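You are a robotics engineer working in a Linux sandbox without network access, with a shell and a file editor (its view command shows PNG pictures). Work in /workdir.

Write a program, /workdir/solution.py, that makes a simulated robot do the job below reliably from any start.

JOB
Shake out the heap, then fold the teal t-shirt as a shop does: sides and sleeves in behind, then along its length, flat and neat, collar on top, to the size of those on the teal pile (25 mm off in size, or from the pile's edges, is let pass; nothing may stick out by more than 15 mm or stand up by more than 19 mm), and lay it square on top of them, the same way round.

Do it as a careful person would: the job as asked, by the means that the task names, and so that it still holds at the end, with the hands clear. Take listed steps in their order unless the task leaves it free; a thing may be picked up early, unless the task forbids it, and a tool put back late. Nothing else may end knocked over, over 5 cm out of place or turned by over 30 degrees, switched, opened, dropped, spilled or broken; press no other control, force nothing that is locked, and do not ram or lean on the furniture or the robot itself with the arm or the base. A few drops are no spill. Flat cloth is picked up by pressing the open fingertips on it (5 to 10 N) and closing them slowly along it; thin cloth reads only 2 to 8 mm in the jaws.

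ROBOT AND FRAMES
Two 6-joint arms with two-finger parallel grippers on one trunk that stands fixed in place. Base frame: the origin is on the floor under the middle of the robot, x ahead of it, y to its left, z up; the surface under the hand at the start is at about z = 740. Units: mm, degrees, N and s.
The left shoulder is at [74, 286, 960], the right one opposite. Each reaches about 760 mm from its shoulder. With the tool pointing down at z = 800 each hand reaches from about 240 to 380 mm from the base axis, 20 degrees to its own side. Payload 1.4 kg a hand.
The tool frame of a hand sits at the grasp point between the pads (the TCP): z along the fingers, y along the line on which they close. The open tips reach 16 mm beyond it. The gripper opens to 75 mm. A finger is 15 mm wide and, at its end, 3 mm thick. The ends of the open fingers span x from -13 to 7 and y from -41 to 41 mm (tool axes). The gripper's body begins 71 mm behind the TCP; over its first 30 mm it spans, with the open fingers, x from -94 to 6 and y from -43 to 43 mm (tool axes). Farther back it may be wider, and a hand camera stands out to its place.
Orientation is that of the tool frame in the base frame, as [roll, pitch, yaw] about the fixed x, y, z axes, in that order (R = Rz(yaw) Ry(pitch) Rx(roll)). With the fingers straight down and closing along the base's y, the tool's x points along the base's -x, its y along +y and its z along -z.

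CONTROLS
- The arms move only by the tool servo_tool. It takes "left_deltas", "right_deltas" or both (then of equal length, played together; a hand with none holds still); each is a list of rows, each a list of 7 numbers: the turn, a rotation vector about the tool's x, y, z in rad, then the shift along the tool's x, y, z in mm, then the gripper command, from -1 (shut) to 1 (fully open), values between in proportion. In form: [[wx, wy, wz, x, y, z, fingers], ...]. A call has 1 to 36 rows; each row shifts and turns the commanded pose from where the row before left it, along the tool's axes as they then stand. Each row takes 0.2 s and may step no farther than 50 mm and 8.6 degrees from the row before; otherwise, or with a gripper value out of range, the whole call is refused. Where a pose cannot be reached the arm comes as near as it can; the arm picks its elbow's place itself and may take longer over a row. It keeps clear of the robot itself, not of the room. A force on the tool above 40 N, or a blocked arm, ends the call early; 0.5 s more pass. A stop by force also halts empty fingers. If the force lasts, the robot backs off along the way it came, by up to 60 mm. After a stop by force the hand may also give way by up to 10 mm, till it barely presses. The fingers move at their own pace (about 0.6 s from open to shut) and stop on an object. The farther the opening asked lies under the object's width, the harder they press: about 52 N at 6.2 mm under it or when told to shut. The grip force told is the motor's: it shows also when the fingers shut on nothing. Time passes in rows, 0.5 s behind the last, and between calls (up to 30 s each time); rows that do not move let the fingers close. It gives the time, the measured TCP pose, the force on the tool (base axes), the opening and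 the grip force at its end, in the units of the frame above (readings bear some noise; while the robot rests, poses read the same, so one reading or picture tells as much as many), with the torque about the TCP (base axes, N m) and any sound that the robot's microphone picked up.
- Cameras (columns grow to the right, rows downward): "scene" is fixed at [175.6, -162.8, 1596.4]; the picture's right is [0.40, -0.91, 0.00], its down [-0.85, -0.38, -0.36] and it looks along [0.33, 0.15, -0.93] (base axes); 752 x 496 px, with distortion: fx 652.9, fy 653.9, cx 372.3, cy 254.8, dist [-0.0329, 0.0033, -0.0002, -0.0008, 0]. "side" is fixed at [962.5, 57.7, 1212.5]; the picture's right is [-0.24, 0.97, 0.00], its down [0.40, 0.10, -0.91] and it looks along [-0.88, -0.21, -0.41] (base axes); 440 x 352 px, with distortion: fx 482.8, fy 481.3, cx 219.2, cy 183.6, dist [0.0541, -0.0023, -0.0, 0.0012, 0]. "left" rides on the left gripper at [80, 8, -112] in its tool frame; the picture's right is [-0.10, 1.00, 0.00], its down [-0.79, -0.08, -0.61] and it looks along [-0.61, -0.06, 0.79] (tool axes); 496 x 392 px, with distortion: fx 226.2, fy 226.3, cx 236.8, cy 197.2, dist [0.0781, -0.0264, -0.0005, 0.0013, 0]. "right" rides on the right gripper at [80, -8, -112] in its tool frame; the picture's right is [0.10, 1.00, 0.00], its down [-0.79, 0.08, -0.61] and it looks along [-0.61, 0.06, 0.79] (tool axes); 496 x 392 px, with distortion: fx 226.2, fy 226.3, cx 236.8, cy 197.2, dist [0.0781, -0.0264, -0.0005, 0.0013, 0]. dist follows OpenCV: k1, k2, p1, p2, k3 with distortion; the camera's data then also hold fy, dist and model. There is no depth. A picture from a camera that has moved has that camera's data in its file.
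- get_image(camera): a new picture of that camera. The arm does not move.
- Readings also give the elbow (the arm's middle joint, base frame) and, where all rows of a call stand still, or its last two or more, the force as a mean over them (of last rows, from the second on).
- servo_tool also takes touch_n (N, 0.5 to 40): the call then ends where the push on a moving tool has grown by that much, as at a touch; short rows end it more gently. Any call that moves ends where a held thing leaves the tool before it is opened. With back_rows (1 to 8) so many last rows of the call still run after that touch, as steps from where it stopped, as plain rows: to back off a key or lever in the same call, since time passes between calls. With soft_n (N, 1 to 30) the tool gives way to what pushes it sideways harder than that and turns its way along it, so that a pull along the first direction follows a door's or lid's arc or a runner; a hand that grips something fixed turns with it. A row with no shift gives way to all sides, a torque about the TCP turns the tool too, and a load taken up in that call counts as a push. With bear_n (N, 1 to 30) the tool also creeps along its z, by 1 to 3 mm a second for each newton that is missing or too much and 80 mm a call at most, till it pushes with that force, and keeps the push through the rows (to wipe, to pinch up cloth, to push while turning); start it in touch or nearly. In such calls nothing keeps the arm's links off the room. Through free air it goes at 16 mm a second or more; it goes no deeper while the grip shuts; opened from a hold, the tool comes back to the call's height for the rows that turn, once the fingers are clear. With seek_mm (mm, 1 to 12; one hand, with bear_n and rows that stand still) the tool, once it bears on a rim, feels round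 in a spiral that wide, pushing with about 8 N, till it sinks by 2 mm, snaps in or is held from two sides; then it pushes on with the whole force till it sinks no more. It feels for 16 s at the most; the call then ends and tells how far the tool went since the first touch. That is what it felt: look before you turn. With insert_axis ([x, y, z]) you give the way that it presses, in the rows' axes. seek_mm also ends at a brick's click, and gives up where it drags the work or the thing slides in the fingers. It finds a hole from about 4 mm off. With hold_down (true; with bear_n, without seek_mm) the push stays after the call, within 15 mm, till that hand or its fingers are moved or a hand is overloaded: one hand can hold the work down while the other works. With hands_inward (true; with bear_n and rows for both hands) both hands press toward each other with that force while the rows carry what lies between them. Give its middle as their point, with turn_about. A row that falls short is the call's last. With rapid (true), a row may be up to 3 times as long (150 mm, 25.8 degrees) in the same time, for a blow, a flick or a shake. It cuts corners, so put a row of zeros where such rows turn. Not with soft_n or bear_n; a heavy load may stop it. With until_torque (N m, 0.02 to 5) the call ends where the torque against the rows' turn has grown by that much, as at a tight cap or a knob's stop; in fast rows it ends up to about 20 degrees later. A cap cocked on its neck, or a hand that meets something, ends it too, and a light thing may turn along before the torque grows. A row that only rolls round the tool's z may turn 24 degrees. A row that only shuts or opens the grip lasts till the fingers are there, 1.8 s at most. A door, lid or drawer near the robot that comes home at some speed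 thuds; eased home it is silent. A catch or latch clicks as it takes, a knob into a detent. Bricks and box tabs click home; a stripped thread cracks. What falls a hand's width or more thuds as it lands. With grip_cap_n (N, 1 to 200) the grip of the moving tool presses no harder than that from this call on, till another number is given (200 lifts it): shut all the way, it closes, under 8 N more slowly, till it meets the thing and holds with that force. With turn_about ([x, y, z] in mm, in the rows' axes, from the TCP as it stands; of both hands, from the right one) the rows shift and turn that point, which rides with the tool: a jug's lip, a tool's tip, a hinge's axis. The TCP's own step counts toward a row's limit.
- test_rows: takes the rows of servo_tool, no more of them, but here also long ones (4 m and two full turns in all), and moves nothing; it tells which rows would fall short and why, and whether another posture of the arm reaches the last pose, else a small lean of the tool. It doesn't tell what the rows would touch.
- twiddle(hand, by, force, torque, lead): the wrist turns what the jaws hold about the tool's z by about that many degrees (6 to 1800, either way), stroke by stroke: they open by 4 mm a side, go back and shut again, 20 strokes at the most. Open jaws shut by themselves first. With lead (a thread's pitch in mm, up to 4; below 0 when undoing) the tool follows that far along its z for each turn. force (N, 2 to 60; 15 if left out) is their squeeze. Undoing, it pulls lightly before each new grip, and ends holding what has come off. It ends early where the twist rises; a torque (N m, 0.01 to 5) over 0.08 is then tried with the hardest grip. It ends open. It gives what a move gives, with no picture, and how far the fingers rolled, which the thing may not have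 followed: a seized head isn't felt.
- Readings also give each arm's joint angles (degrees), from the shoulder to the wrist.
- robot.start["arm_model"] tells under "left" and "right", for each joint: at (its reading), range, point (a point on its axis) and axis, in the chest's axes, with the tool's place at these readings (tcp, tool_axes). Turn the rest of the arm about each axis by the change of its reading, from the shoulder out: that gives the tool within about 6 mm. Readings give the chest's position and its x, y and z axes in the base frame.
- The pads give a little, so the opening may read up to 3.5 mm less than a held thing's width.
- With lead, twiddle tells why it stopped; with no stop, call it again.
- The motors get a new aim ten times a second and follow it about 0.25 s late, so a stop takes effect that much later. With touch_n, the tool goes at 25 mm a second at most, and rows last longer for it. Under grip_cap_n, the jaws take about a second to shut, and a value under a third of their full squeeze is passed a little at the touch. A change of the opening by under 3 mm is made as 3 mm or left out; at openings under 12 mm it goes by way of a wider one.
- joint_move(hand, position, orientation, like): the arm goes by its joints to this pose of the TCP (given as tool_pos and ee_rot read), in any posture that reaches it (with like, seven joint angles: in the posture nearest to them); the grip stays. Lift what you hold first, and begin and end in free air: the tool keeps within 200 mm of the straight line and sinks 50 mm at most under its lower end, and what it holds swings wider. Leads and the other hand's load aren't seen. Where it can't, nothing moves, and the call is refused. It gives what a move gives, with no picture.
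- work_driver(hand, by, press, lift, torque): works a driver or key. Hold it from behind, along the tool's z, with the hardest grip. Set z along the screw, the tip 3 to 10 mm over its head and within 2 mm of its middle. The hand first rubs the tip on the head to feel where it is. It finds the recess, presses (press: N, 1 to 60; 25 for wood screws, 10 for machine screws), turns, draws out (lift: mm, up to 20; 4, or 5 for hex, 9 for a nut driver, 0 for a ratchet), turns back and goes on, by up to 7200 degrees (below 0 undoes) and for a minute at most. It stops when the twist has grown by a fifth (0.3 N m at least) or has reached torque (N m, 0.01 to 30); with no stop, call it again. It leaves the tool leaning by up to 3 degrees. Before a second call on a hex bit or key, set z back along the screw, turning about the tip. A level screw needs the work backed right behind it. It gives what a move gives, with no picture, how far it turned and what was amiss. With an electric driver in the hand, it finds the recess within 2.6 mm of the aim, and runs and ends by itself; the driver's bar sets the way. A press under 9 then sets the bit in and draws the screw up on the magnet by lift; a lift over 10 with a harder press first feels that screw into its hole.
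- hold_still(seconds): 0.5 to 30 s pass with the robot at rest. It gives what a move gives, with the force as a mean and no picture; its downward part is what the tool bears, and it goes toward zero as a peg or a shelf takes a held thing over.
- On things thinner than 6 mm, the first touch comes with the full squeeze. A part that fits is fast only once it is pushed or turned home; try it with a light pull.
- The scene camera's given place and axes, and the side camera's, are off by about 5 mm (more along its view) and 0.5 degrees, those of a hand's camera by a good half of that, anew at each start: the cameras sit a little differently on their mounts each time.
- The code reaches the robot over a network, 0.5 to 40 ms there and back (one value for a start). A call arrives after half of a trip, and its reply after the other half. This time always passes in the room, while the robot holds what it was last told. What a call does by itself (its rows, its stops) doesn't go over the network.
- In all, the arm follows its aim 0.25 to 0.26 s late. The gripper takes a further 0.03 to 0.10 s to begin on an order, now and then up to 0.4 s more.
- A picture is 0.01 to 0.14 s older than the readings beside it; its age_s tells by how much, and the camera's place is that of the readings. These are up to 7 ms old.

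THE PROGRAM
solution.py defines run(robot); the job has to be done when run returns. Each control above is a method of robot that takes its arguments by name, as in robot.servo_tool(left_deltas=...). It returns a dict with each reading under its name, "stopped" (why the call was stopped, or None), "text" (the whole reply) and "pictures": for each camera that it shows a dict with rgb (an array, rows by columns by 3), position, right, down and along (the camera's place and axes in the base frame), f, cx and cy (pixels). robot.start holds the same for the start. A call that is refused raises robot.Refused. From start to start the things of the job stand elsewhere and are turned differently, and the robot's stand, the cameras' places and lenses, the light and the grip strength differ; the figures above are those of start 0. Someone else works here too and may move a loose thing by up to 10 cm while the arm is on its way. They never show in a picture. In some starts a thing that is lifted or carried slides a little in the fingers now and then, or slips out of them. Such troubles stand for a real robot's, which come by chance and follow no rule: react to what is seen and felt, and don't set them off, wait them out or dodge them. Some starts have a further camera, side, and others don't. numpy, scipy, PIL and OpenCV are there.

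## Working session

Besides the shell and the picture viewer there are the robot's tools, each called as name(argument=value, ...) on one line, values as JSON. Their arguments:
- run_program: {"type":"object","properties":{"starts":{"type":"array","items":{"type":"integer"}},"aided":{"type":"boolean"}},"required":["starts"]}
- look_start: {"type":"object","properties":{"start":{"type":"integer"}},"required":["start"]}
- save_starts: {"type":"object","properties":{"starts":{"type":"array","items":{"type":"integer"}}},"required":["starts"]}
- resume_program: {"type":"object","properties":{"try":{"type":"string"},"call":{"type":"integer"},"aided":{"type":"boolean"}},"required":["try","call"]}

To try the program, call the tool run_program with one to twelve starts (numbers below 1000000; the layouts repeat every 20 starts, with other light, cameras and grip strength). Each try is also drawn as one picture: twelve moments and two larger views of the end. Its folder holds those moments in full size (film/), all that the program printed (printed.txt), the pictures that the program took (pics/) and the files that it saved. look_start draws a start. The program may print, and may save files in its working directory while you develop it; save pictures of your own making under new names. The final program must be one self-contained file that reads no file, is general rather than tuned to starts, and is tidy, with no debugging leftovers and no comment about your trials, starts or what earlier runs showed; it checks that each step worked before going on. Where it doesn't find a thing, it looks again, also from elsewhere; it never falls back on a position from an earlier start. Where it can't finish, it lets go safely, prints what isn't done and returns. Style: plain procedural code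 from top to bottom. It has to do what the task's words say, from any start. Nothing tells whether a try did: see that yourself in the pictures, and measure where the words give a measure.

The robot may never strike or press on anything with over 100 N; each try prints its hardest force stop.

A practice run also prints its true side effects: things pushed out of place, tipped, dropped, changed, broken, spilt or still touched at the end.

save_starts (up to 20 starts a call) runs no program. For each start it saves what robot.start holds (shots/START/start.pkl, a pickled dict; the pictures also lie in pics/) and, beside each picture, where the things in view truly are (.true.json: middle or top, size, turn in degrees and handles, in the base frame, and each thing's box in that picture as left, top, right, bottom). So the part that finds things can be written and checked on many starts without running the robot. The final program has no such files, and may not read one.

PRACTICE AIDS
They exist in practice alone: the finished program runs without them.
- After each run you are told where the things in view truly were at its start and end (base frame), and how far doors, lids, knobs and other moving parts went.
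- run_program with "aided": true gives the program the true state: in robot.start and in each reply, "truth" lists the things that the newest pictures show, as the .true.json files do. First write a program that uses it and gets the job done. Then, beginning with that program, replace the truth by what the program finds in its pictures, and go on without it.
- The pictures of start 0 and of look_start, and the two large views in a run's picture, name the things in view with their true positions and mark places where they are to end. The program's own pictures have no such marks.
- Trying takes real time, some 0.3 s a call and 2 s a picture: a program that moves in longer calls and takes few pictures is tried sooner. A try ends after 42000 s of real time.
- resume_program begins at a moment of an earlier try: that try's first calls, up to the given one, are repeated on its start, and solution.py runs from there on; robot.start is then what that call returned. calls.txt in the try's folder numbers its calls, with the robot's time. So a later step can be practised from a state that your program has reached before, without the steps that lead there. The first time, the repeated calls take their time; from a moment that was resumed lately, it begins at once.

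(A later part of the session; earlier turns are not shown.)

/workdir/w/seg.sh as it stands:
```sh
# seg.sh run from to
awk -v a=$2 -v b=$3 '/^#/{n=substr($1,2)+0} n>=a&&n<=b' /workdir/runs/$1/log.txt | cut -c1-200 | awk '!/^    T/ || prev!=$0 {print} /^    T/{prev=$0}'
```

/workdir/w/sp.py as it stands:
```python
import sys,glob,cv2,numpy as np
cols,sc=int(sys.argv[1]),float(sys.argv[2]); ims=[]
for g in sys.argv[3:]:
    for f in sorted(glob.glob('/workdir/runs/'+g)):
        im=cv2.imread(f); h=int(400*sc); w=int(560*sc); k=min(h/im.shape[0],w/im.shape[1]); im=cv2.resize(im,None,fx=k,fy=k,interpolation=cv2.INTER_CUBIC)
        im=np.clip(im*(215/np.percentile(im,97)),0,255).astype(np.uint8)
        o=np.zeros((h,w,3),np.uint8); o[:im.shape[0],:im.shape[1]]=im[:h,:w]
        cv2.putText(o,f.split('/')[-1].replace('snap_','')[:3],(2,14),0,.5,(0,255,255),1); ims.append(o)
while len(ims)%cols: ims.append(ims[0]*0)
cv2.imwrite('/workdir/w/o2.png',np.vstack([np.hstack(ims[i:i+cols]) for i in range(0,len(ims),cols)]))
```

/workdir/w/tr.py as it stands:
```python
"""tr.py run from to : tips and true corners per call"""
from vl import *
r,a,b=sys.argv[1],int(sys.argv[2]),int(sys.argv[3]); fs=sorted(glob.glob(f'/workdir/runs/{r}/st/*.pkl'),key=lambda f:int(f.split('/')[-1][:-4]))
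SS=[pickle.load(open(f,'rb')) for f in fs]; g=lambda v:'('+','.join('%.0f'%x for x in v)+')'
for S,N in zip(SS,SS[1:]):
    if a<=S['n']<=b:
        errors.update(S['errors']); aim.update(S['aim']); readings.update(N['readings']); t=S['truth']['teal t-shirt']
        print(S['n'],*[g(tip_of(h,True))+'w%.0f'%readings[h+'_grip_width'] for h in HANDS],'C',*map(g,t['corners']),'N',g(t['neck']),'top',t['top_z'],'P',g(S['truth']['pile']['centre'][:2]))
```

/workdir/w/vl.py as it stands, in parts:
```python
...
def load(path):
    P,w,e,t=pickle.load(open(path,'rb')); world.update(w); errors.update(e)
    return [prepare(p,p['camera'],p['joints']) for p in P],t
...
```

```bash
cd /workdir; sh w/seg.sh 089_start232 392 434 | cut -c1-200; cd w; python3 tr.py 089_start232 392 434 | cut -c1-220; python3 sp.py 5 0.55 '089_start232/snap_39*scene.png' '089_start232/snap_4*scene.png'
```

```text
#392 4r 471.2s 8R  |l 335,261,1112 e1,-1,1 F1,-1,2 w0.0 |r 337,-303,1113 e-0,-3,2 F1,-0,2 w0.0
LOOK 392
    T [[886, 71, 745], [827, -42, 745], [898, 28, 753], [774, 21, 748]] neck [904, -13, 759] open 0.27 top 785.0
follow [621.7   4.4   0.5] [621.8   4.9   0.5] 0.9824561403508771
#393 4r 473.8s 7R  |l 647,161,842 e2,-2,4 F-3,1,1 w45.2 |r 660,-156,837 e2,-2,3 F2,1,1 w45.2
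#394 2r 474.8s 2  |l 646,162,790 e1,-1,4 F-0,-0,-0 w45.2 |r 660,-155,787 e1,-1,6 F-6,-0,2 w45.2
#395 2r 475.9s 3  |l 647,160,771 e2,-3,21 F-6,0,5 w44.8 |r 661,-153,766 e2,1,21 F-4,-0,3 w45.2
#396 19r 477.6s 5  |l 651,144,774 e4,9,5 F2,1,1 w45.2 |r 663,-134,766 e1,-8,3 F-0,0,1 w45.2
#399 48r 479.0s 4  |l 650,108,778 e-1,1,7 F-4,1,1 w45.2 |r 666,-101,773 e2,-2,9 F-5,-1,2 w45.2
#402 63r 480.5s 1  |l 653,108,778 e2,1,8 F0,1,1 w8.0 |r 666,-101,771 e2,-2,7 F-2,0,0 w6.0
grips {'left': array([ 36.4, 111.7, 745.4]), 'right': array([  36.5, -113. ,  745.2])}
#403 64r 482.2s 5  |l 638,122,831 e1,-2,-7 F1,-0,-3 w8.0 |r 650,-115,823 e-0,2,-9 F7,0,-3 w6.0
    T [[860, 58, 745], [794, -54, 745], [870, 14, 753], [745, 14, 748]] neck [875, -28, 759] open 0.26 top 841.0
#406 115r 485.1s 11  |l 405,128,864 e2,-1,-0 F2,0,-1 w8.0 |r 413,-116,853 e1,-2,-2 F2,0,-2 w6.0
    T [[625, 52, 750], [572, -65, 774], [629, 5, 755], [540, -6, 796]] neck [645, -27, 762] open 0.26 top 873.0
#409 86r 486.7s 5  |l 288,123,871 e5,-3,5 F1,-0,0 w8.0 |r 291,-114,865 e5,1,4 F1,0,-1 w5.6
    T [[524, 46, 793], [452, -68, 793], [517, -2, 802], [410, -8, 795]] neck [589, -29, 774] open 0.28 top 888.0
#412 55r 488.1s 4  |l 249,116,829 e8,-5,10 F1,1,3 w8.0 |r 249,-112,818 e7,3,7 F0,-0,2 w5.6
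    T [[495, 46, 793], [421, -71, 795], [487, -5, 802], [380, -9, 795]] neck [562, -32, 789] open 0.29 top 842.0
#415 47r 489.1s 1  |r 246,-113,816 e4,2,5 F-0,-1,1 w29.6
#416 81r 490.8s 6  |r 230,-181,862 e-2,-1,-2 F-0,1,-2 w29.6
    T [[494, 46, 793], [421, -71, 795], [486, -5, 802], [380, -9, 795]] neck [561, -32, 789] open 0.3 top 838.0
#419 35r 491.8s 1  |r 230,-181,862 e-2,-1,-2 F0,0,-1 w0.0
#420 61r 493.4s 5  |r 250,-98,805 e2,0,5 F0,1,2 w0.0
    T [[494, 45, 793], [421, -72, 795], [486, -5, 802], [380, -9, 795]] neck [561, -32, 789] open 0.3 top 838.0
#423 32r 494.4s 1  |l 248,118,827 e7,-4,8 F1,-0,1 w29.6
#424 54r 496.1s 6  |l 232,196,864 e-1,1,-1 F1,-2,-2 w29.6
#427 9r 497.3s 3  |r 246,-101,861 e-1,-2,-1 F-0,-1,-0 w0.0
#430 3r 499.0s 5R  |l 411,214,1037 e-1,-3,4 F-4,-1,-3 w29.6 |r 409,-198,1038 e-3,-0,2 F-4,2,-1 w0.0
#433 3r 500.4s 4R  |l 335,260,1116 e1,-1,5 F0,-1,1 w29.6 |r 338,-298,1115 e1,2,4 F-0,1,1 w0.0
MARK stack 433 23:03:11
    T [[494, 45, 793], [421, -72, 795], [486, -5, 802], [380, -9, 795]] neck [561, -32, 789] open 0.3 top 828.0
    board [406.0, 2.0, 744.0] -1.0 [407.7   2.4  -1.3]
JUDGE corners [[-180, 70, 16], [-172, -219, -37], [168, -206, -34], [133, 61, 14]] neck [168, -70, 2] middle [-24, -72, 4] top 41.0 own [[90, -4, 6], [36, -131, 8], [90, -55, 15], [-14, -75, 8]] pile 
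392 (342,263,1097)w0 (347,-304,1109)w0 C (649,149,754) (625,-142,754) (939,-144,772) (921,128,761) N (904,-13,759) top 785.0 P (407,63)
393 (657,156,836)w45 (660,-149,835)w45 C (649,149,754) (625,-142,754) (939,-144,772) (921,128,761) N (904,-13,759) top 785.0 P (407,63)
394 (656,156,784)w45 (659,-148,786)w45 C (649,149,754) (625,-142,754) (939,-144,772) (921,128,761) N (904,-13,759) top 785.0 P (407,63)
395 (657,155,765)w45 (659,-147,764)w45 C (649,149,754) (625,-142,754) (939,-144,772) (921,128,761) N (904,-13,759) top 785.0 P (407,63)
396 (662,138,767)w45 (661,-127,765)w45 C (649,149,754) (625,-142,754) (939,-144,772) (921,128,761) N (904,-13,759) top 785.0 P (407,63)
399 (660,103,770)w45 (665,-94,772)w45 C (648,138,760) (625,-124,751) (939,-144,772) (921,128,761) N (904,-13,759) top 787.0 P (407,63)
402 (663,103,771)w8 (665,-94,770)w6 C (641,123,777) (632,-121,774) (938,-144,772) (921,128,761) N (905,-13,759) top 786.0 P (407,63)
403 (648,117,823)w8 (649,-108,821)w6 C (625,134,829) (610,-132,828) (902,-161,772) (899,113,761) N (875,-28,759) top 841.0 P (407,63)
406 (415,123,857)w8 (413,-107,855)w6 C (393,141,863) (375,-134,859) (659,-167,770) (672,107,763) N (645,-27,762) top 873.0 P (407,63)
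409 (293,121,863)w8 (292,-103,861)w6 C (277,137,877) (256,-131,865) (566,-166,754) (579,102,800) N (589,-29,774) top 888.0 P (407,63)
412 (252,119,817)w8 (249,-101,815)w6 C (238,132,835) (214,-130,821) (539,-167,754) (548,102,801) N (562,-32,789) top 842.0 P (406,63)
415 (252,119,818)w8 (246,-102,812)w30 C (238,132,835) (211,-128,798) (540,-167,753) (548,101,801) N (561,-32,789) top 838.0 P (406,63)
416 (252,119,818)w8 (231,-173,855)w30 C (238,132,835) (202,-126,750) (540,-167,753) (548,101,801) N (561,-32,789) top 838.0 P (406,63)
419 (252,119,818)w8 (231,-173,855)w0 C (238,132,835) (202,-126,750) (540,-167,753) (548,101,801) N (561,-32,789) top 838.0 P (406,63)
420 (252,119,817)w8 (249,-87,800)w0 C (238,132,835) (202,-126,750) (540,-167,753) (548,101,801) N (561,-32,789) top 838.0 P (406,63)
423 (251,121,816)w30 (249,-87,800)w0 C (249,148,828) (203,-126,750) (540,-167,753) (548,101,800) N (561,-32,789) top 834.0 P (406,63)
424 (234,193,856)w30 (249,-87,800)w0 C (239,160,803) (202,-126,750) (540,-167,753) (547,102,801) N (561,-32,789) top 828.0 P (406,63)
427 (234,193,856)w30 (246,-89,856)w0 C (239,160,803) (202,-126,750) (540,-167,753) (547,102,801) N (561,-32,789) top 828.0 P (406,63)
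430 (342,262,1101)w30 (348,-299,1111)w0 C (239,160,803) (202,-126,750) (540,-167,753) (547,102,801) N (561,-32,789) top 828.0 P (406,63)
433 (342,262,1101)w30 (348,-299,1111)w0 C (239,160,803) (202,-126,750) (540,-167,753) (547,102,801) N (561,-32,789) top 828.0 P (406,63)
```

View /workdir/w/o2.png

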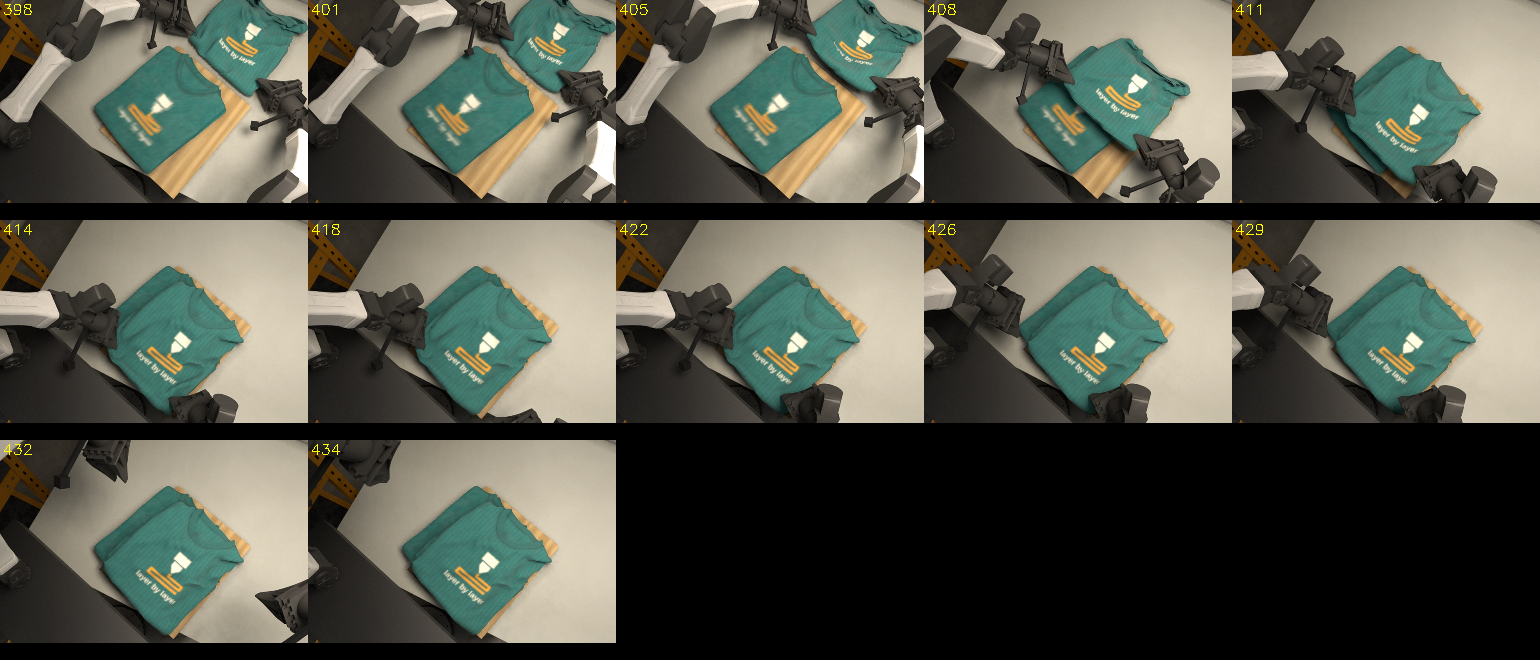

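```bash
cd /workdir/w; cat > pb.py <<'E'
from vl import *
fs=sorted(glob.glob(f'/workdir/runs/{sys.argv[1]}/st/*.pkl'),key=lambda f:int(f.split('/')[-1][:-4])); last=None
for f in fs:
    S=pickle.load(open(f,'rb')); t=S['truth']
    if 'pile' in t and 'shirt board' in t:
        k=(t['pile']['centre'][:2],t['pile']['yaw']+90,t['shirt board']['centre'][:2],t['shirt board']['yaw']+90)
        if k!=last: print(S['n'],k)
        last=k
E
python3 pb.py 089_start232; cd ..; sh w/seg.sh 089_start232 289 330 | grep -v "^    T" | cut -c1-150
```

```text
1 ([536.0, -378.0], 15.0, [545.0, -380.0], 13.0)
30 ([536.0, -381.0], 14.0, [545.0, -384.0], 13.0)
31 ([532.0, -389.0], 13.0, [541.0, -392.0], 11.0)
32 ([523.0, -422.0], 11.0, [532.0, -425.0], 10.0)
33 ([508.0, -468.0], 9.0, [516.0, -471.0], 8.0)
34 ([488.0, -524.0], 6.0, [496.0, -527.0], 5.0)
35 ([468.0, -565.0], 1.0, [476.0, -569.0], 0.0)
52 ([468.0, -566.0], 1.0, [476.0, -569.0], 0.0)
53 ([458.0, -584.0], 2.0, [466.0, -587.0], 1.0)
54 ([452.0, -595.0], 2.0, [460.0, -599.0], 1.0)
296 ([451.0, -586.0], 1.0, [459.0, -590.0], 0.0)
297 ([457.0, -567.0], -4.0, [459.0, -585.0], -1.0)
298 ([461.0, -531.0], -7.0, [460.0, -564.0], -2.0)
299 ([468.0, -480.0], -12.0, [459.0, -522.0], -5.0)
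300 ([469.0, -462.0], -14.0, [459.0, -504.0], -6.0)
301 ([469.0, -460.0], -14.0, [459.0, -503.0], -6.0)
316 ([469.0, -453.0], -14.0, [459.0, -496.0], -6.0)
317 ([468.0, -451.0], -14.0, [459.0, -494.0], -5.0)
318 ([460.0, -418.0], -13.0, [451.0, -462.0], -4.0)
319 ([449.0, -367.0], -11.0, [446.0, -427.0], -3.0)
320 ([439.0, -324.0], -9.0, [438.0, -385.0], -2.0)
321 ([439.0, -323.0], -9.0, [437.0, -385.0], -2.0)
335 ([439.0, -323.0], -9.0, [437.0, -384.0], -2.0)
336 ([429.0, -303.0], -10.0, [427.0, -365.0], -2.0)
337 ([413.0, -271.0], -10.0, [411.0, -332.0], -2.0)
338 ([396.0, -234.0], -10.0, [394.0, -295.0], -2.0)
353 ([396.0, -231.0], -10.0, [394.0, -292.0], -2.0)
354 ([398.0, -211.0], -9.0, [396.0, -272.0], -2.0)
355 ([399.0, -177.0], -10.0, [398.0, -239.0], -2.0)
356 ([402.0, -128.0], -10.0, [401.0, -189.0], -2.0)
357 ([406.0, -68.0], -10.0, [404.0, -129.0], -2.0)
358 ([410.0, -7.0], -10.0, [407.0, -68.0], -3.0)
359 ([410.0, 8.0], -11.0, [408.0, -53.0], -3.0)
374 ([410.0, 12.0], -10.0, [407.0, -49.0], -3.0)
375 ([408.0, 34.0], -10.0, [406.0, -27.0], -2.0)
376 ([407.0, 63.0], -9.0, [406.0, 2.0], -1.0)
412 ([406.0, 63.0], -9.0, [406.0, 2.0], -1.0)
453 ([407.0, 62.0], -9.0, [406.0, 2.0], -1.0)
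454 ([410.0, 51.0], -8.0, [409.0, -8.0], -1.0)
455 ([412.0, 41.0], -8.0, [411.0, -18.0], 0.0)
456 ([415.0, 23.0], -8.0, [414.0, -35.0], -1.0)
457 ([420.0, 1.0], -8.0, [419.0, -56.0], -1.0)
458 ([428.0, -36.0], -9.0, [426.0, -93.0], -1.0)
459 ([441.0, -88.0], -10.0, [437.0, -144.0], -2.0)
460 ([458.0, -148.0], -10.0, [454.0, -203.0], -3.0)
461 ([475.0, -207.0], -11.0, [470.0, -261.0], -3.0)
462 ([483.0, -235.0], -11.0, [478.0, -289.0], -3.0)
463 ([484.0, -236.0], -11.0, [478.0, -289.0], -3.0)
475 ([484.0, -235.0], -11.0, [478.0, -289.0], -3.0)
478 ([484.0, -236.0], -11.0, [478.0, -289.0], -3.0)
479 ([484.0, -236.0], -10.0, [478.0, -289.0], -3.0)
480 ([493.0, -253.0], -10.0, [488.0, -305.0], -3.0)
481 ([508.0, -281.0], -8.0, [503.0, -332.0], -1.0)
482 ([528.0, -317.0], -6.0, [525.0, -367.0], 1.0)
483 ([528.0, -318.0], -6.0, [525.0, -367.0], 1.0)
498 ([531.0, -304.0], -5.0, [529.0, -354.0], 2.0)
513 ([531.0, -304.0], -4.0, [529.0, -354.0], 2.0)
514 ([534.0, -310.0], -4.0, [531.0, -359.0], 3.0)
515 ([541.0, -329.0], -4.0, [539.0, -378.0], 3.0)
516 ([542.0, -329.0], -4.0, [539.0, -378.0], 3.0)
517 ([542.0, -330.0], -4.0, [539.0, -378.0], 3.0)
#289 1r 350.3s 0  |l 335,262,1110 e0,1,-1 F1,-0,1 w0.0 |r 337,-302,1111 e-0,-2,-0 F1,-1,2 w0.0
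LOOK 289
PEEK 289
packet [621.7   4.4   0.5] 95.0 0.05830206378986912 [[-142, -145, -146, -148, -147, -146, -146, -146, -145, -144, -140, -136, -129, -134], [139, 143, 
board [ 456.1 -600.8    0.4] goal [ 378.7 -298.6    0. ]
#290 5r 353.4s 8R  |r 440,-773,822 e-2,-3,7 F-4,7,0 w0.0
#291 1r 354.3s 2  |r 441,-773,772 e-2,-2,7 F-4,6,0 w0.0
#292 2r 355.3s 2  |r 440,-770,751 e-3,-0,7 F-2,4,4 w0.0
skim 0.0 743.8544949660055 9.061744545778646 742.6455050339945
#293 2r 356.0s 1  |r 440,-769,751 e-1,-7,2 F4,-7,-0 w0.0
skim 8.0 744.9019389556557 -9.584860232106367 742.2435660783387
#294 2r 356.7s 1  |r 439,-765,751 e1,-12,2 F0,-2,1 w0.0
skim 18.0 744.7179051226917 -5.0074247550370705 742.025660955647
#295 2r 357.5s 1  |r 436,-752,752 e1,-12,2 F2,-5,-1 w0.0
skim 32.0 744.8812526071858 -10.6219582228458 741.6444083484612
#296 4r 358.4s 2R  |r 433,-726,764 e3,-9,10 F1,-3,2 w0.0
skim 55.0 752.1801746288775 1.275214736729886 736.9196230851911
#297 3r 359.5s 3  |r 428,-706,761 e7,-23,13 F2,-5,2 w0.0
skim 90.0 751.1433204950744 -1.1382209052481396 730.9196230851911
#298 4r 360.8s 4  |r 420,-667,760 e13,-32,18 F2,-4,3 w0.0
skim 140.0 750.4733060970291 1.6791520054798734 726.6254689936419
#299 4r 362.4s 5  |r 413,-613,760 e20,-35,21 F1,-5,4 w0.0
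skim 200.0 749.9596176839391 3.6644771013797204 724.8303284110825
#300 4r 363.3s 2  |r 410,-594,759 e24,-37,23 F2,-5,5 w0.0
skim 222.76156105244596 750.093824537033 5.8382508416102095 724.2365038740495
#301 4r 365.1s 6  |r 412,-600,938 e0,1,-5 F1,-0,-1 w0.0
#302 3r 367.0s 6R  |r 340,-299,1114 e3,1,3 F-2,0,-1 w0.0
#303 5r 369.3s 9R  |l 467,169,1035 e-4,-0,1 F-2,-1,-2 w0.0 |r 350,-115,1102 e-2,-0,3 F-0,-1,1 w0.0
#306 6r 372.9s 15R  |l 371,89,1201 e1,-1,-4 F0,-0,1 w0.0 |r 442,-520,1089 e-2,0,2 F-2,1,-1 w0.0
#309 4r 375.1s 8R  |l 335,262,1112 e1,1,0 F1,-0,2 w0.0 |r 337,-301,1112 e-0,-1,0 F1,-1,1 w0.0
LOOK 309
board [ 455.7 -504.7   -6.4] goal [ 378.7 -298.6    0. ]
#310 4r 377.4s 7R  |r 518,-687,824 e-2,-5,7 F0,-0,1 w0.0
#311 2r 378.3s 2  |r 518,-688,772 e-2,-5,8 F-3,2,2 w0.0
#312 2r 379.2s 2  |r 518,-688,750 e-3,-5,6 F0,0,1 w0.0
skim 0.0 742.9184005602727 -8.097330461349742 738.5815994397273
#313 1r 380.0s 1  |r 519,-687,750 e1,-12,5 F3,-5,1 w0.0
skim 8.0 743.8268536469988 -8.640504049378286 739.2547457927285
#314 1r 380.7s 1  |r 518,-679,749 e2,-13,4 F1,-4,1 w0.0
skim 18.0 743.5416339489918 -8.403639845624223 740.2131118437367
#315 1r 381.4s 1  |r 514,-667,750 e3,-14,3 F4,-4,1 w0.0
skim 32.0 743.9880929022187 -9.090105705414597 740.725018941518
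#316 3r 382.4s 2R  |r 513,-648,760 e7,-17,9 F2,-4,2 w0.0
skim 55.0 750.1795768003212 -5.67673371880064 735.0454421411968
#317 4r 383.5s 3  |r 508,-620,760 e12,-23,14 F3,-5,2 w0.0
skim 90.0 750.4182532372612 -5.41493158305435 729.1271889039356
#318 4r 384.9s 4  |r 500,-576,759 e18,-26,20 F2,-4,2 w0.0
skim 140.0 750.4871440586252 -2.458496899926935 723.1400448453104
#319 5r 386.4s 5  |r 492,-524,759 e27,-30,24 F2,-5,5 w0.0
skim 200.0 749.6304338683233 2.4656836686501338 720.4752946456373
#320 5r 387.7s 4  |r 485,-481,758 e34,-31,27 F2,-4,6 w0.0
skim 247.15994525330433 749.4915335843132 4.112210411205162 719.5959714725293
#321 5r 389.5s 6  |r 486,-488,934 e-1,1,-9 F1,1,-1 w0.0
#322 3r 391.1s 5R  |r 341,-299,1115 e4,1,3 F1,-0,1 w0.0
#323 4r 393.4s 9R  |l 468,168,1034 e-3,-1,0 F-3,-0,0 w0.0 |r 350,-115,1103 e-1,0,3 F1,0,1 w0.0
#326 8r 397.0s 15R  |l 371,88,1201 e2,-2,-4 F0,-2,1 w0.0 |r 443,-520,1092 e-2,1,4 F-1,0,-1 w0.0
#329 6r 399.2s 8R  |l 335,261,1112 e1,-1,1 F1,-1,2 w0.0 |r 337,-300,1112 e0,-0,1 F1,-1,2 w0.0
LOOK 329
board [ 435.2 -385.9   -2.3] goal [ 378.7 -298.6    0. ]
#330 4r 401.2s 6R  |r 539,-562,828 e2,-0,7 F-1,1,1 w0.0
```

```bash
cd /workdir; sh w/seg.sh 089_start224 342 382 | cut -c1-200; cd w; python3 pb.py 089_start224; python3 tr.py 089_start224 342 382 | cut -c1-220
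```

```text
#342 5r 410.9s 8R  |l 335,262,1112 e1,0,1 F1,0,0 w0.0 |r 337,-302,1112 e0,-2,1 F0,-0,0 w0.0
LOOK 342
    T [[896, 2, 755], [872, -117, 745], [891, -36, 747], [823, -50, 749]] neck [891, -81, 765] open 0.27 top 803.0
follow [620.6 -54.7  -1.3] [619.8 -53.7  -1.5] 1.0
#343 7r 413.4s 7R  |l 655,111,846 e4,-3,7 F1,-1,0 w44.9 |r 649,-219,840 e3,-2,9 F-3,1,1 w44.5
#344 3r 414.4s 2  |l 652,112,790 e1,-1,3 F-3,-1,1 w44.9 |r 647,-217,785 e2,-1,6 F-5,1,2 w44.5
#345 3r 415.5s 3  |l 653,112,770 e2,-2,19 F-6,0,4 w44.7 |r 648,-217,764 e3,-0,22 F-6,0,5 w44.4
#346 4r 417.3s 6  |l 655,98,772 e3,13,4 F-1,2,1 w44.7 |r 652,-201,766 e4,-12,4 F2,-1,0 w44.5
#349 39r 419.0s 4  |l 656,59,776 e2,1,8 F-4,1,1 w44.9 |r 653,-166,766 e1,-5,3 F-3,-0,2 w44.5
#352 40r 420.1s 1  |l 657,59,775 e2,2,7 F0,0,-0 w5.4 |r 652,-165,766 e0,-5,3 F-1,-0,-0 w4.9
grips {'left': array([ 36.5, 113.2, 743.4]), 'right': array([  34.4, -116.2,  746.1])}
#353 59r 421.7s 5  |l 642,75,825 e0,-1,-11 F-1,0,0 w5.4 |r 636,-180,822 e-1,1,-9 F4,-1,-2 w4.9
    T [[870, -5, 755], [842, -123, 745], [865, -43, 747], [795, -54, 749]] neck [865, -87, 765] open 0.27 top 830.0
#356 89r 424.6s 11  |l 426,76,859 e3,1,-5 F3,-1,-1 w5.4 |r 397,-181,857 e1,-2,-3 F2,1,-2 w4.9
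    T [[650, -27, 758], [607, -145, 756], [634, -64, 760], [589, -77, 796]] neck [682, -108, 742] open 0.27 top 867.0
#359 74r 426.5s 6  |l 309,83,870 e5,-2,2 F3,-0,-1 w5.3 |r 280,-162,868 e5,2,2 F2,0,-0 w4.9
    T [[539, -14, 803], [501, -134, 792], [523, -53, 798], [462, -64, 799]] neck [605, -90, 754] open 0.29 top 882.0
#362 67r 428.0s 4  |l 268,85,828 e9,-3,9 F1,1,2 w5.3 |r 239,-154,825 e8,3,7 F1,-2,2 w4.8
    T [[509, -9, 803], [473, -129, 793], [495, -48, 799], [434, -60, 799]] neck [595, -86, 789] open 0.31 top 838.0
#365 32r 429.0s 1  |r 238,-154,823 e7,3,5 F0,-0,0 w29.8
#366 48r 430.3s 6R  |r 213,-213,823 e-2,11,-45 F0,1,-1 w29.8
   !! right hand out of reach, approached as far as the arm can: row 4 (row 4: the arm would meet the robot's body; short by 10.0 mm and 2.0 degrees)
    T [[509, -9, 803], [473, -129, 793], [494, -48, 799], [434, -60, 799]] neck [595, -86, 789] open 0.32 top 835.0
#367 30r 431.1s 2  |r 213,-213,823 e-2,11,-45 F-0,0,-1 w29.8
   !! right hand out of reach, approached as far as the arm can: row 1 (row 1: the arm would meet the robot's body; short by 28.0 mm and 2.0 degrees)
    T [[509, -9, 803], [472, -129, 793], [494, -48, 799], [434, -60, 799]] neck [595, -86, 789] open 0.32 top 835.0
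#368 30r 431.8s 1  |r 213,-213,823 e-2,11,-45 F0,1,-1 w29.8
   !! right hand out of reach, approached as far as the arm can: row 1 (row 1: the arm would meet the robot's body; short by 45.0 mm and 1.0 degrees)
stack: an arm fell short of its aim
#369 39r 432.7s 1  |r 214,-212,824 e0,0,1 F-1,-0,-0 w40.8
#370 25r 433.5s 4  |r 214,-212,824 e-2,-0,-127 F-0,1,-1 w40.8
   !! right hand out of reach, approached as far as the arm can: row 1 (row 1: the arm would meet the robot's body; short by 32.0 mm and 2.0 degrees)
#371 23r 434.2s 3R  |r 214,-212,824 e-2,-0,-127 F-0,1,-0 w40.8
   !! right hand out of reach, approached as far as the arm can: row 1 (row 1: the arm would meet the robot's body; short by 62.0 mm and 3.0 degrees)
    T [[509, -9, 803], [472, -129, 793], [494, -48, 799], [434, -60, 799]] neck [594, -86, 789] open 0.32 top 835.0
#372 24r 434.9s 5R  |r 214,-212,824 e-123,88,-287 F1,1,-2 w40.8
   !! right hand out of reach, approached as far as the arm can: row 1 (row 1: the arm would meet the robot's body; short by 43.0 mm and 12.0 degrees)
#373 30r 435.9s 1  |l 264,88,824 e5,-1,5 F-1,-0,1 w41.1
#374 37r 437.2s 4  |l 259,88,952 e-1,1,-3 F-1,1,-2 w41.1
#375 3r 438.8s 5R  |l 333,261,1111 e-1,-0,0 F-2,-0,-3 w41.1
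#376 3r 440.0s 10R  |l 341,243,1098 e-129,74,64 F-1,0,-1 w0.0 |r 214,-213,824 e-138,-98,-276 F-0,0,-1 w0.0
   !! right hand out of reach, approached as far as the arm can: row 1 (row 1: the arm would meet the robot's body; short by 24.0 mm and 19.0 degrees)
stack: row 1 steps farther than a row can; nothing moved
#377 2r 441.1s 1  |l 342,243,1098 e-129,74,65 F-2,-0,-1 w41.1
#378 3r 442.4s 1  |r 214,-213,824 e-137,-98,-276 F0,0,0 w41.0
#379 2r 443.4s 2R  |l 338,261,1108 e4,-0,-3 F0,0,-2 w41.1
#380 2r 444.1s 0  |l 336,261,1111 e2,-1,0 F1,-1,2 w41.1 |r 214,-213,824 e0,0,0 F-1,-0,-0 w41.0
#381 2r 444.9s 5R  |r 214,-213,824 e-123,87,-287 F0,1,1 w41.0
   !! right hand out of reach, approached as far as the arm can: row 1 (row 1: the arm would meet the robot's body; short by 43.0 mm and 13.0 degrees)
8 ([337.0, -593.0], -4.0, [345.0, -598.0], -5.0)
31 ([332.0, -609.0], -4.0, [339.0, -614.0], -5.0)
32 ([318.0, -644.0], -3.0, [326.0, -649.0], -4.0)
33 ([316.0, -651.0], -3.0, [324.0, -656.0], -4.0)
282 ([326.0, -625.0], -2.0, [334.0, -629.0], -3.0)
283 ([339.0, -581.0], 0.0, [347.0, -585.0], -1.0)
284 ([352.0, -534.0], 2.0, [360.0, -538.0], 0.0)
285 ([366.0, -467.0], 3.0, [374.0, -471.0], 2.0)
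286 ([369.0, -448.0], 4.0, [378.0, -452.0], 3.0)
287 ([370.0, -444.0], 3.0, [378.0, -448.0], 2.0)
303 ([372.0, -416.0], 4.0, [380.0, -420.0], 2.0)
304 ([375.0, -370.0], 4.0, [383.0, -374.0], 3.0)
305 ([375.0, -303.0], 4.0, [384.0, -306.0], 3.0)
306 ([380.0, -233.0], 0.0, [388.0, -236.0], -2.0)
307 ([383.0, -207.0], -2.0, [392.0, -210.0], -3.0)
308 ([383.0, -207.0], -2.0, [391.0, -210.0], -3.0)
323 ([385.0, -199.0], -2.0, [393.0, -202.0], -3.0)
324 ([391.0, -160.0], -3.0, [399.0, -163.0], -4.0)
325 ([398.0, -109.0], -5.0, [406.0, -111.0], -6.0)
326 ([405.0, -56.0], -7.0, [413.0, -59.0], -8.0)
342 (340,260,1098)w0 (343,-300,1101)w0 C (933,70,763) (660,87,764) (624,-196,758) (948,-191,777) N (891,-81,765) top 803.0 P (405,-56)
343 (663,96,839)w45 (654,-210,841)w44 C (933,70,763) (660,87,764) (624,-196,758) (948,-191,777) N (891,-81,765) top 803.0 P (405,-56)
344 (660,98,782)w45 (653,-209,786)w44 C (933,70,763) (660,87,764) (624,-196,758) (948,-191,777) N (891,-81,765) top 803.0 P (405,-56)
345 (661,96,763)w45 (654,-208,766)w44 C (933,70,763) (660,87,764) (624,-196,758) (948,-191,777) N (891,-81,765) top 803.0 P (405,-56)
346 (664,84,764)w45 (658,-192,767)w44 C (933,70,763) (660,87,764) (624,-196,758) (948,-191,777) N (891,-81,765) top 803.0 P (405,-56)
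349 (664,44,769)w45 (658,-157,766)w44 C (934,70,762) (657,79,758) (620,-177,753) (947,-192,776) N (892,-80,765) top 804.0 P (405,-56)
352 (665,44,767)w5 (658,-157,766)w5 C (934,70,762) (661,72,774) (622,-172,772) (947,-192,776) N (892,-80,765) top 804.0 P (405,-56)
353 (649,60,818)w5 (640,-172,822)w5 C (911,62,763) (645,84,824) (605,-182,829) (917,-201,773) N (865,-87,765) top 830.0 P (405,-56)
356 (433,62,851)w5 (403,-172,855)w5 C (713,26,756) (432,88,859) (369,-180,865) (663,-241,770) N (682,-108,742) top 867.0 P (405,-56)
359 (312,73,857)w5 (283,-154,861)w5 C (605,46,790) (316,93,873) (255,-164,867) (564,-229,797) N (605,-90,754) top 882.0 P (405,-56)
362 (271,77,815)w5 (241,-148,815)w5 C (575,55,796) (276,96,832) (215,-157,824) (526,-232,809) N (595,-86,789) top 838.0 P (405,-56)
365 (271,77,815)w5 (240,-148,814)w30 C (575,55,796) (276,96,832) (209,-164,811) (526,-232,808) N (595,-86,789) top 835.0 P (405,-56)
366 (271,77,815)w5 (215,-206,813)w30 C (575,55,796) (276,96,832) (205,-168,811) (526,-232,808) N (595,-86,789) top 835.0 P (405,-56)
367 (271,77,815)w5 (215,-206,813)w30 C (575,55,796) (276,96,832) (205,-168,811) (526,-232,808) N (595,-86,789) top 835.0 P (405,-56)
368 (271,77,815)w5 (215,-206,813)w30 C (575,55,796) (276,96,832) (205,-168,811) (526,-232,808) N (595,-86,789) top 835.0 P (405,-56)
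369 (271,77,815)w5 (215,-206,813)w41 C (575,55,796) (276,96,832) (205,-168,811) (526,-232,808) N (595,-86,789) top 835.0 P (405,-56)
370 (271,77,815)w5 (215,-206,813)w41 C (575,55,796) (276,96,832) (205,-168,811) (526,-232,808) N (595,-86,789) top 835.0 P (405,-56)
371 (271,77,815)w5 (215,-206,813)w41 C (575,55,796) (276,96,832) (205,-168,811) (526,-232,808) N (594,-86,789) top 835.0 P (405,-56)
372 (271,77,815)w5 (215,-206,813)w41 C (575,55,796) (276,96,832) (205,-168,811) (526,-232,808) N (594,-86,789) top 835.0 P (405,-56)
373 (266,80,810)w41 (215,-206,813)w41 C (575,55,796) (271,110,819) (205,-168,811) (526,-232,807) N (594,-86,789) top 825.0 P (405,-56)
374 (260,82,937)w41 (215,-206,813)w41 C (575,55,796) (271,110,819) (205,-168,811) (526,-232,807) N (594,-86,789) top 824.0 P (405,-56)
375 (338,259,1097)w41 (215,-206,813)w41 C (575,55,796) (271,110,819) (205,-168,811) (526,-232,807) N (594,-86,789) top 824.0 P (405,-56)
376 (346,240,1084)w0 (216,-206,814)w0 C (575,55,796) (271,110,819) (205,-168,811) (526,-232,807) N (594,-86,789) top 824.0 P (405,-56)
377 (347,240,1084)w41 (216,-206,814)w0 C (575,55,796) (271,110,819) (205,-168,811) (526,-232,807) N (594,-86,789) top 824.0 P (405,-56)
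378 (347,240,1084)w41 (216,-206,814)w41 C (575,55,796) (271,110,819) (205,-168,811) (526,-232,807) N (594,-86,789) top 824.0 P (405,-56)
379 (343,259,1094)w41 (216,-206,814)w41 C (575,55,796) (271,110,819) (205,-168,811) (526,-232,807) N (594,-86,789) top 824.0 P (405,-56)
380 (341,259,1097)w41 (216,-206,814)w41 C (575,55,796) (271,110,819) (205,-168,811) (526,-232,807) N (594,-86,789) top 824.0 P (405,-56)
```

```bash
cd /workdir/w; wc -l parts/*.py; cat parts/a_motion.py
```

```text
  191 parts/a_motion.py
  309 parts/b_see.py
  271 parts/c_hands.py
  665 parts/d_shirt.py
 1436 total
import re
from contextlib import suppress

import cv2
import numpy as np
from scipy import ndimage
from scipy.optimize import least_squares
from scipy.spatial.transform import Rotation

TABLE_Z = 740.0
HANDS = ("left", "right")
SIDE = {"left": 1.0, "right": -1.0}
UP = np.array([0.0, 0.0, 1.0])

# Joint ranges that are used (turntable, shoulder, elbow, wrist pitch, wrist yaw, roll).
JOINT_LOW = np.array([-100, -80, 27, -84, -80, -115.0])
JOINT_HIGH = np.array([100, 112, 160, 85, 80, 115.0])
REST = {"left": (-8, -10, 85, 75, 0, 0), "right": (0, -10, 85, 75, 0, 0)}

robot = None
aim = {}        # hand -> [position, rotation, grip], as last commanded
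readings = {}   # the newest readings
rolls = dict.fromkeys(HANDS, 0.0)   # how far each hand is rolled about its fingers, camera inward
holding = set()   # the hands that hold cloth
adrift = set()   # the hands whose commanded pose is only roughly known
# How things truly stand against their readings. For a hand: the six joints' offsets (degrees) and the
# arm's shift (mm); then, for every camera, its turn (degrees) and shift (mm) on its mount.
errors = {"left": np.zeros(15), "right": np.zeros(15), "scene": np.zeros(6)}


class Trouble(Exception):
    """A step did not work; the hands let go and the job is looked at anew."""


# ---------------------------------------------------------------- arm geometry

def unit(degrees):
    return np.array([np.cos(np.radians(degrees)), np.sin(np.radians(degrees))])


def bearing(v):
    return np.degrees(np.arctan2(v[1], v[0]))


def wrap(degrees):
    return (degrees + 180) % 360 - 180


def at_height(xy, z):
    return np.array([xy[0], xy[1], z], float)


def shoulder(hand):
    return np.array([60.0, 300.0 * SIDE[hand], 960.0])


def reach(hand, spot):
    return np.linalg.norm(spot - shoulder(hand)[:2], axis=-1)


def tool_axes(heading, tilt, roll=0):
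    """Fingers down, swung up by tilt towards heading; but for a roll, the jaws close level and across it."""
    h, t = np.broadcast_arrays(np.radians(heading), np.radians(tilt))
    z = np.stack([np.sin(t) * np.cos(h), np.sin(t) * np.sin(h), -np.cos(t)], -1)
    y = np.stack([-np.sin(h), np.cos(h), np.zeros(h.shape)], -1)
    return np.stack([np.cross(y, z), y, z], -1) @ Rotation.from_euler("z", roll, degrees=True).as_matrix()


def joints_for(hand, position, axes):
    """Joint angles for one pose, or for a stack of poses."""
    x, z = axes[..., 0], axes[..., 2]
    wrist = position - 166.2 * z - 44.4 * x - shoulder(hand)
    turn = np.arctan2(wrist[..., 1], wrist[..., 0])
    out = np.stack([np.cos(turn), np.sin(turn), np.zeros(turn.shape)], -1)
    yaw = np.arcsin(np.clip((z * np.cross(UP, out)).sum(-1), -1, 1))
    pitch = (np.arctan2((z * out).sum(-1), z[..., 2]) + np.pi / 2) % (2 * np.pi) - np.pi / 2
    r = np.hypot(wrist[..., 0], wrist[..., 1]) - 20 - 74 * np.sin(pitch)
    h = wrist[..., 2] - 74 * np.cos(pitch)
    bend = np.arccos(np.clip((r * r + h * h - 264 ** 2 - 252.3 ** 2) / (2 * 264 * 252.3), -1, 1))
    lift = np.arctan2(r, h) - np.arctan2(252.3 * np.sin(bend), 264 + 252.3 * np.cos(bend))
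    elbow = bend + np.radians(13.76)
    x0 = np.cos(pitch)[..., None] * out - np.sin(pitch)[..., None] * UP
    roll = np.arctan2((x * np.cross(z, x0)).sum(-1), (x * x0).sum(-1))
    return np.degrees(np.stack([turn, lift, elbow, pitch - lift - elbow, yaw, roll], -1))


def pose_for(hand, joints):
    """The pose for one set of joint angles, or for a stack of them."""
    turn, lift, elbow, wrist_pitch, yaw, roll = np.split(np.radians(joints), 6, -1)
    out = np.cos(turn) * (1, 0, 0) + np.sin(turn) * (0, 1, 0)
    pitch = lift + elbow + wrist_pitch
    upper, fore, last, x0 = (np.sin(a) * out + np.cos(a) * UP
                             for a in (lift, lift + elbow - np.radians(13.76), pitch, pitch + np.pi / 2))
    wrist = shoulder(hand) + 20 * out + 264 * upper + 252.3 * fore + 74 * last
    z = np.cos(yaw) * last + np.sin(yaw) * np.cross(UP, out)
    x = np.cos(roll) * x0 + np.sin(roll) * np.cross(z, x0)
    return wrist + 166.2 * z + 44.4 * x, np.stack([x, np.cross(z, x), z], -1)


def arm_shift(hand, error):
    """The arms are set up so that the joints' offsets do not move a hand that points down straight ahead."""
    ahead = np.array([0, 20, 108, 52, 0, 0.0])
    return error[6:9] + pose_for(hand, ahead)[0] - pose_for(hand, ahead + error[:6])[0]


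def true_pose(hand, joints, error=None):
    error = errors[hand] if error is None else error
    position, axes = pose_for(hand, joints + error[:6])
    return position + arm_shift(hand, error), axes


def true_joints(hand, position, axes):
    """The joint readings at which the tool truly has this pose."""
    return joints_for(hand, position - arm_shift(hand, errors[hand]), axes) - errors[hand][:6]


# ---------------------------------------------------------------- moving

def measured(hand):
    return np.array(readings[hand + "_tool_pos"], float)


def adopt_measured(hand, most=np.inf):
    """Takes the measured pose for the commanded one, which has strayed by so many mm at most."""
    stray = measured(hand) - aim[hand][0]
    aim[hand][0] = aim[hand][0] + stray * min(1, most / (np.linalg.norm(stray) + 1e-6))
    aim[hand][1] = Rotation.from_euler("xyz", readings[hand + "_ee_rot"], degrees=True).as_matrix()
    adrift.add(hand)


def play(poses, grip=None):
    """Runs the hands through their poses, one a row, and checks that they got there."""
    done = 0
    while done < len(next(iter(poses.values()))):
        deltas = {}
        for hand, path in poses.items():
            rows = []
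            for position, axes in path[done:done + 36]:
                last_position, last_axes, last_grip = aim[hand]
                aim[hand] = [position, axes, last_grip if grip is None or hand in holding else grip]
                rows.append([*Rotation.from_matrix(last_axes.T @ axes).as_rotvec(),
                             *(last_axes.T @ (position - last_position)), aim[hand][2]])
            deltas[hand + "_deltas"] = np.array(rows, float).tolist()
        steps = np.vstack(list(deltas.values()))
        rapid = bool(np.linalg.norm(steps[:, 3:6], axis=1).max() > 49
                     or np.linalg.norm(steps[:, :3], axis=1).max() > np.radians(8.4))
        reply = robot.servo_tool(rapid=rapid, **deltas)
        readings.update(reply)
        short = re.findall(r"(\w+) hand out of reach\D*(\d+).*?short by (\d+)", reply["text"])
        done += int(short[0][1]) if short else len(rows)   # a row that falls short is the call's last
        for hand, path in poses.items():
            aim[hand][:2] = path[done - 1]
        missed = max(np.linalg.norm(measured(hand) - aim[hand][0]) for hand in poses)
        for hand, _, distance in short:
            adopt_measured(hand, int(distance))
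        if reply["stopped"] or missed > (40 if short else 100):
            for hand in poses:
                adopt_measured(hand)
            raise Trouble(reply["stopped"] or "an arm fell short of its aim")
        for hand in sorted(holding):
            if readings[hand + "_grip_width"] < 0.5:
                holding.discard(hand)
                raise Trouble(f"the {hand} hand has lost the cloth")


def sweep(routes, pace=100, grip=None, rest=0):
    """Moves the hands together through lists of joint angles, at most pace mm a row."""
    current = {hand: joints_for(hand, *aim[hand][:2]) for hand in routes}
    poses = {hand: [] for hand in routes}
    for leg in zip(*routes.values()):
        goal = dict(zip(routes, np.array(leg, float)))
        count = 1
        for hand in routes:
            samples = [pose_for(hand, q) for q in np.linspace(current[hand], goal[hand], 7)]
            for (p0, r0), (p1, r1) in zip(samples, samples[1:]):
                turn = np.degrees(Rotation.from_matrix(r0.T @ r1).magnitude())
                count = max(count, int(np.ceil(6 * max(np.linalg.norm(p1 - p0) / pace, turn / 20))))
        for hand in routes:
            poses[hand] += [pose_for(hand, q) for q in np.linspace(current[hand], goal[hand], count + 1)[1:]]
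        current = goal
    play({hand: path + path[-1:] * rest for hand, path in poses.items()}, grip)


def go_to_rest(hands, via=None):
    """Takes empty hands to where they rest; there a commanded pose that has strayed is set anew."""
    sweep({hand: [via[hand], REST[hand]] if via else [REST[hand]] for hand in hands})
    for hand in sorted(adrift.intersection(hands)):
        position, axes = aim[hand][:2]
        readings.update(robot.joint_move(hand=hand, position=position.tolist(),
                                         orientation=Rotation.from_matrix(axes).as_euler("xyz", degrees=True).tolist()))
        adrift.discard(hand)
```

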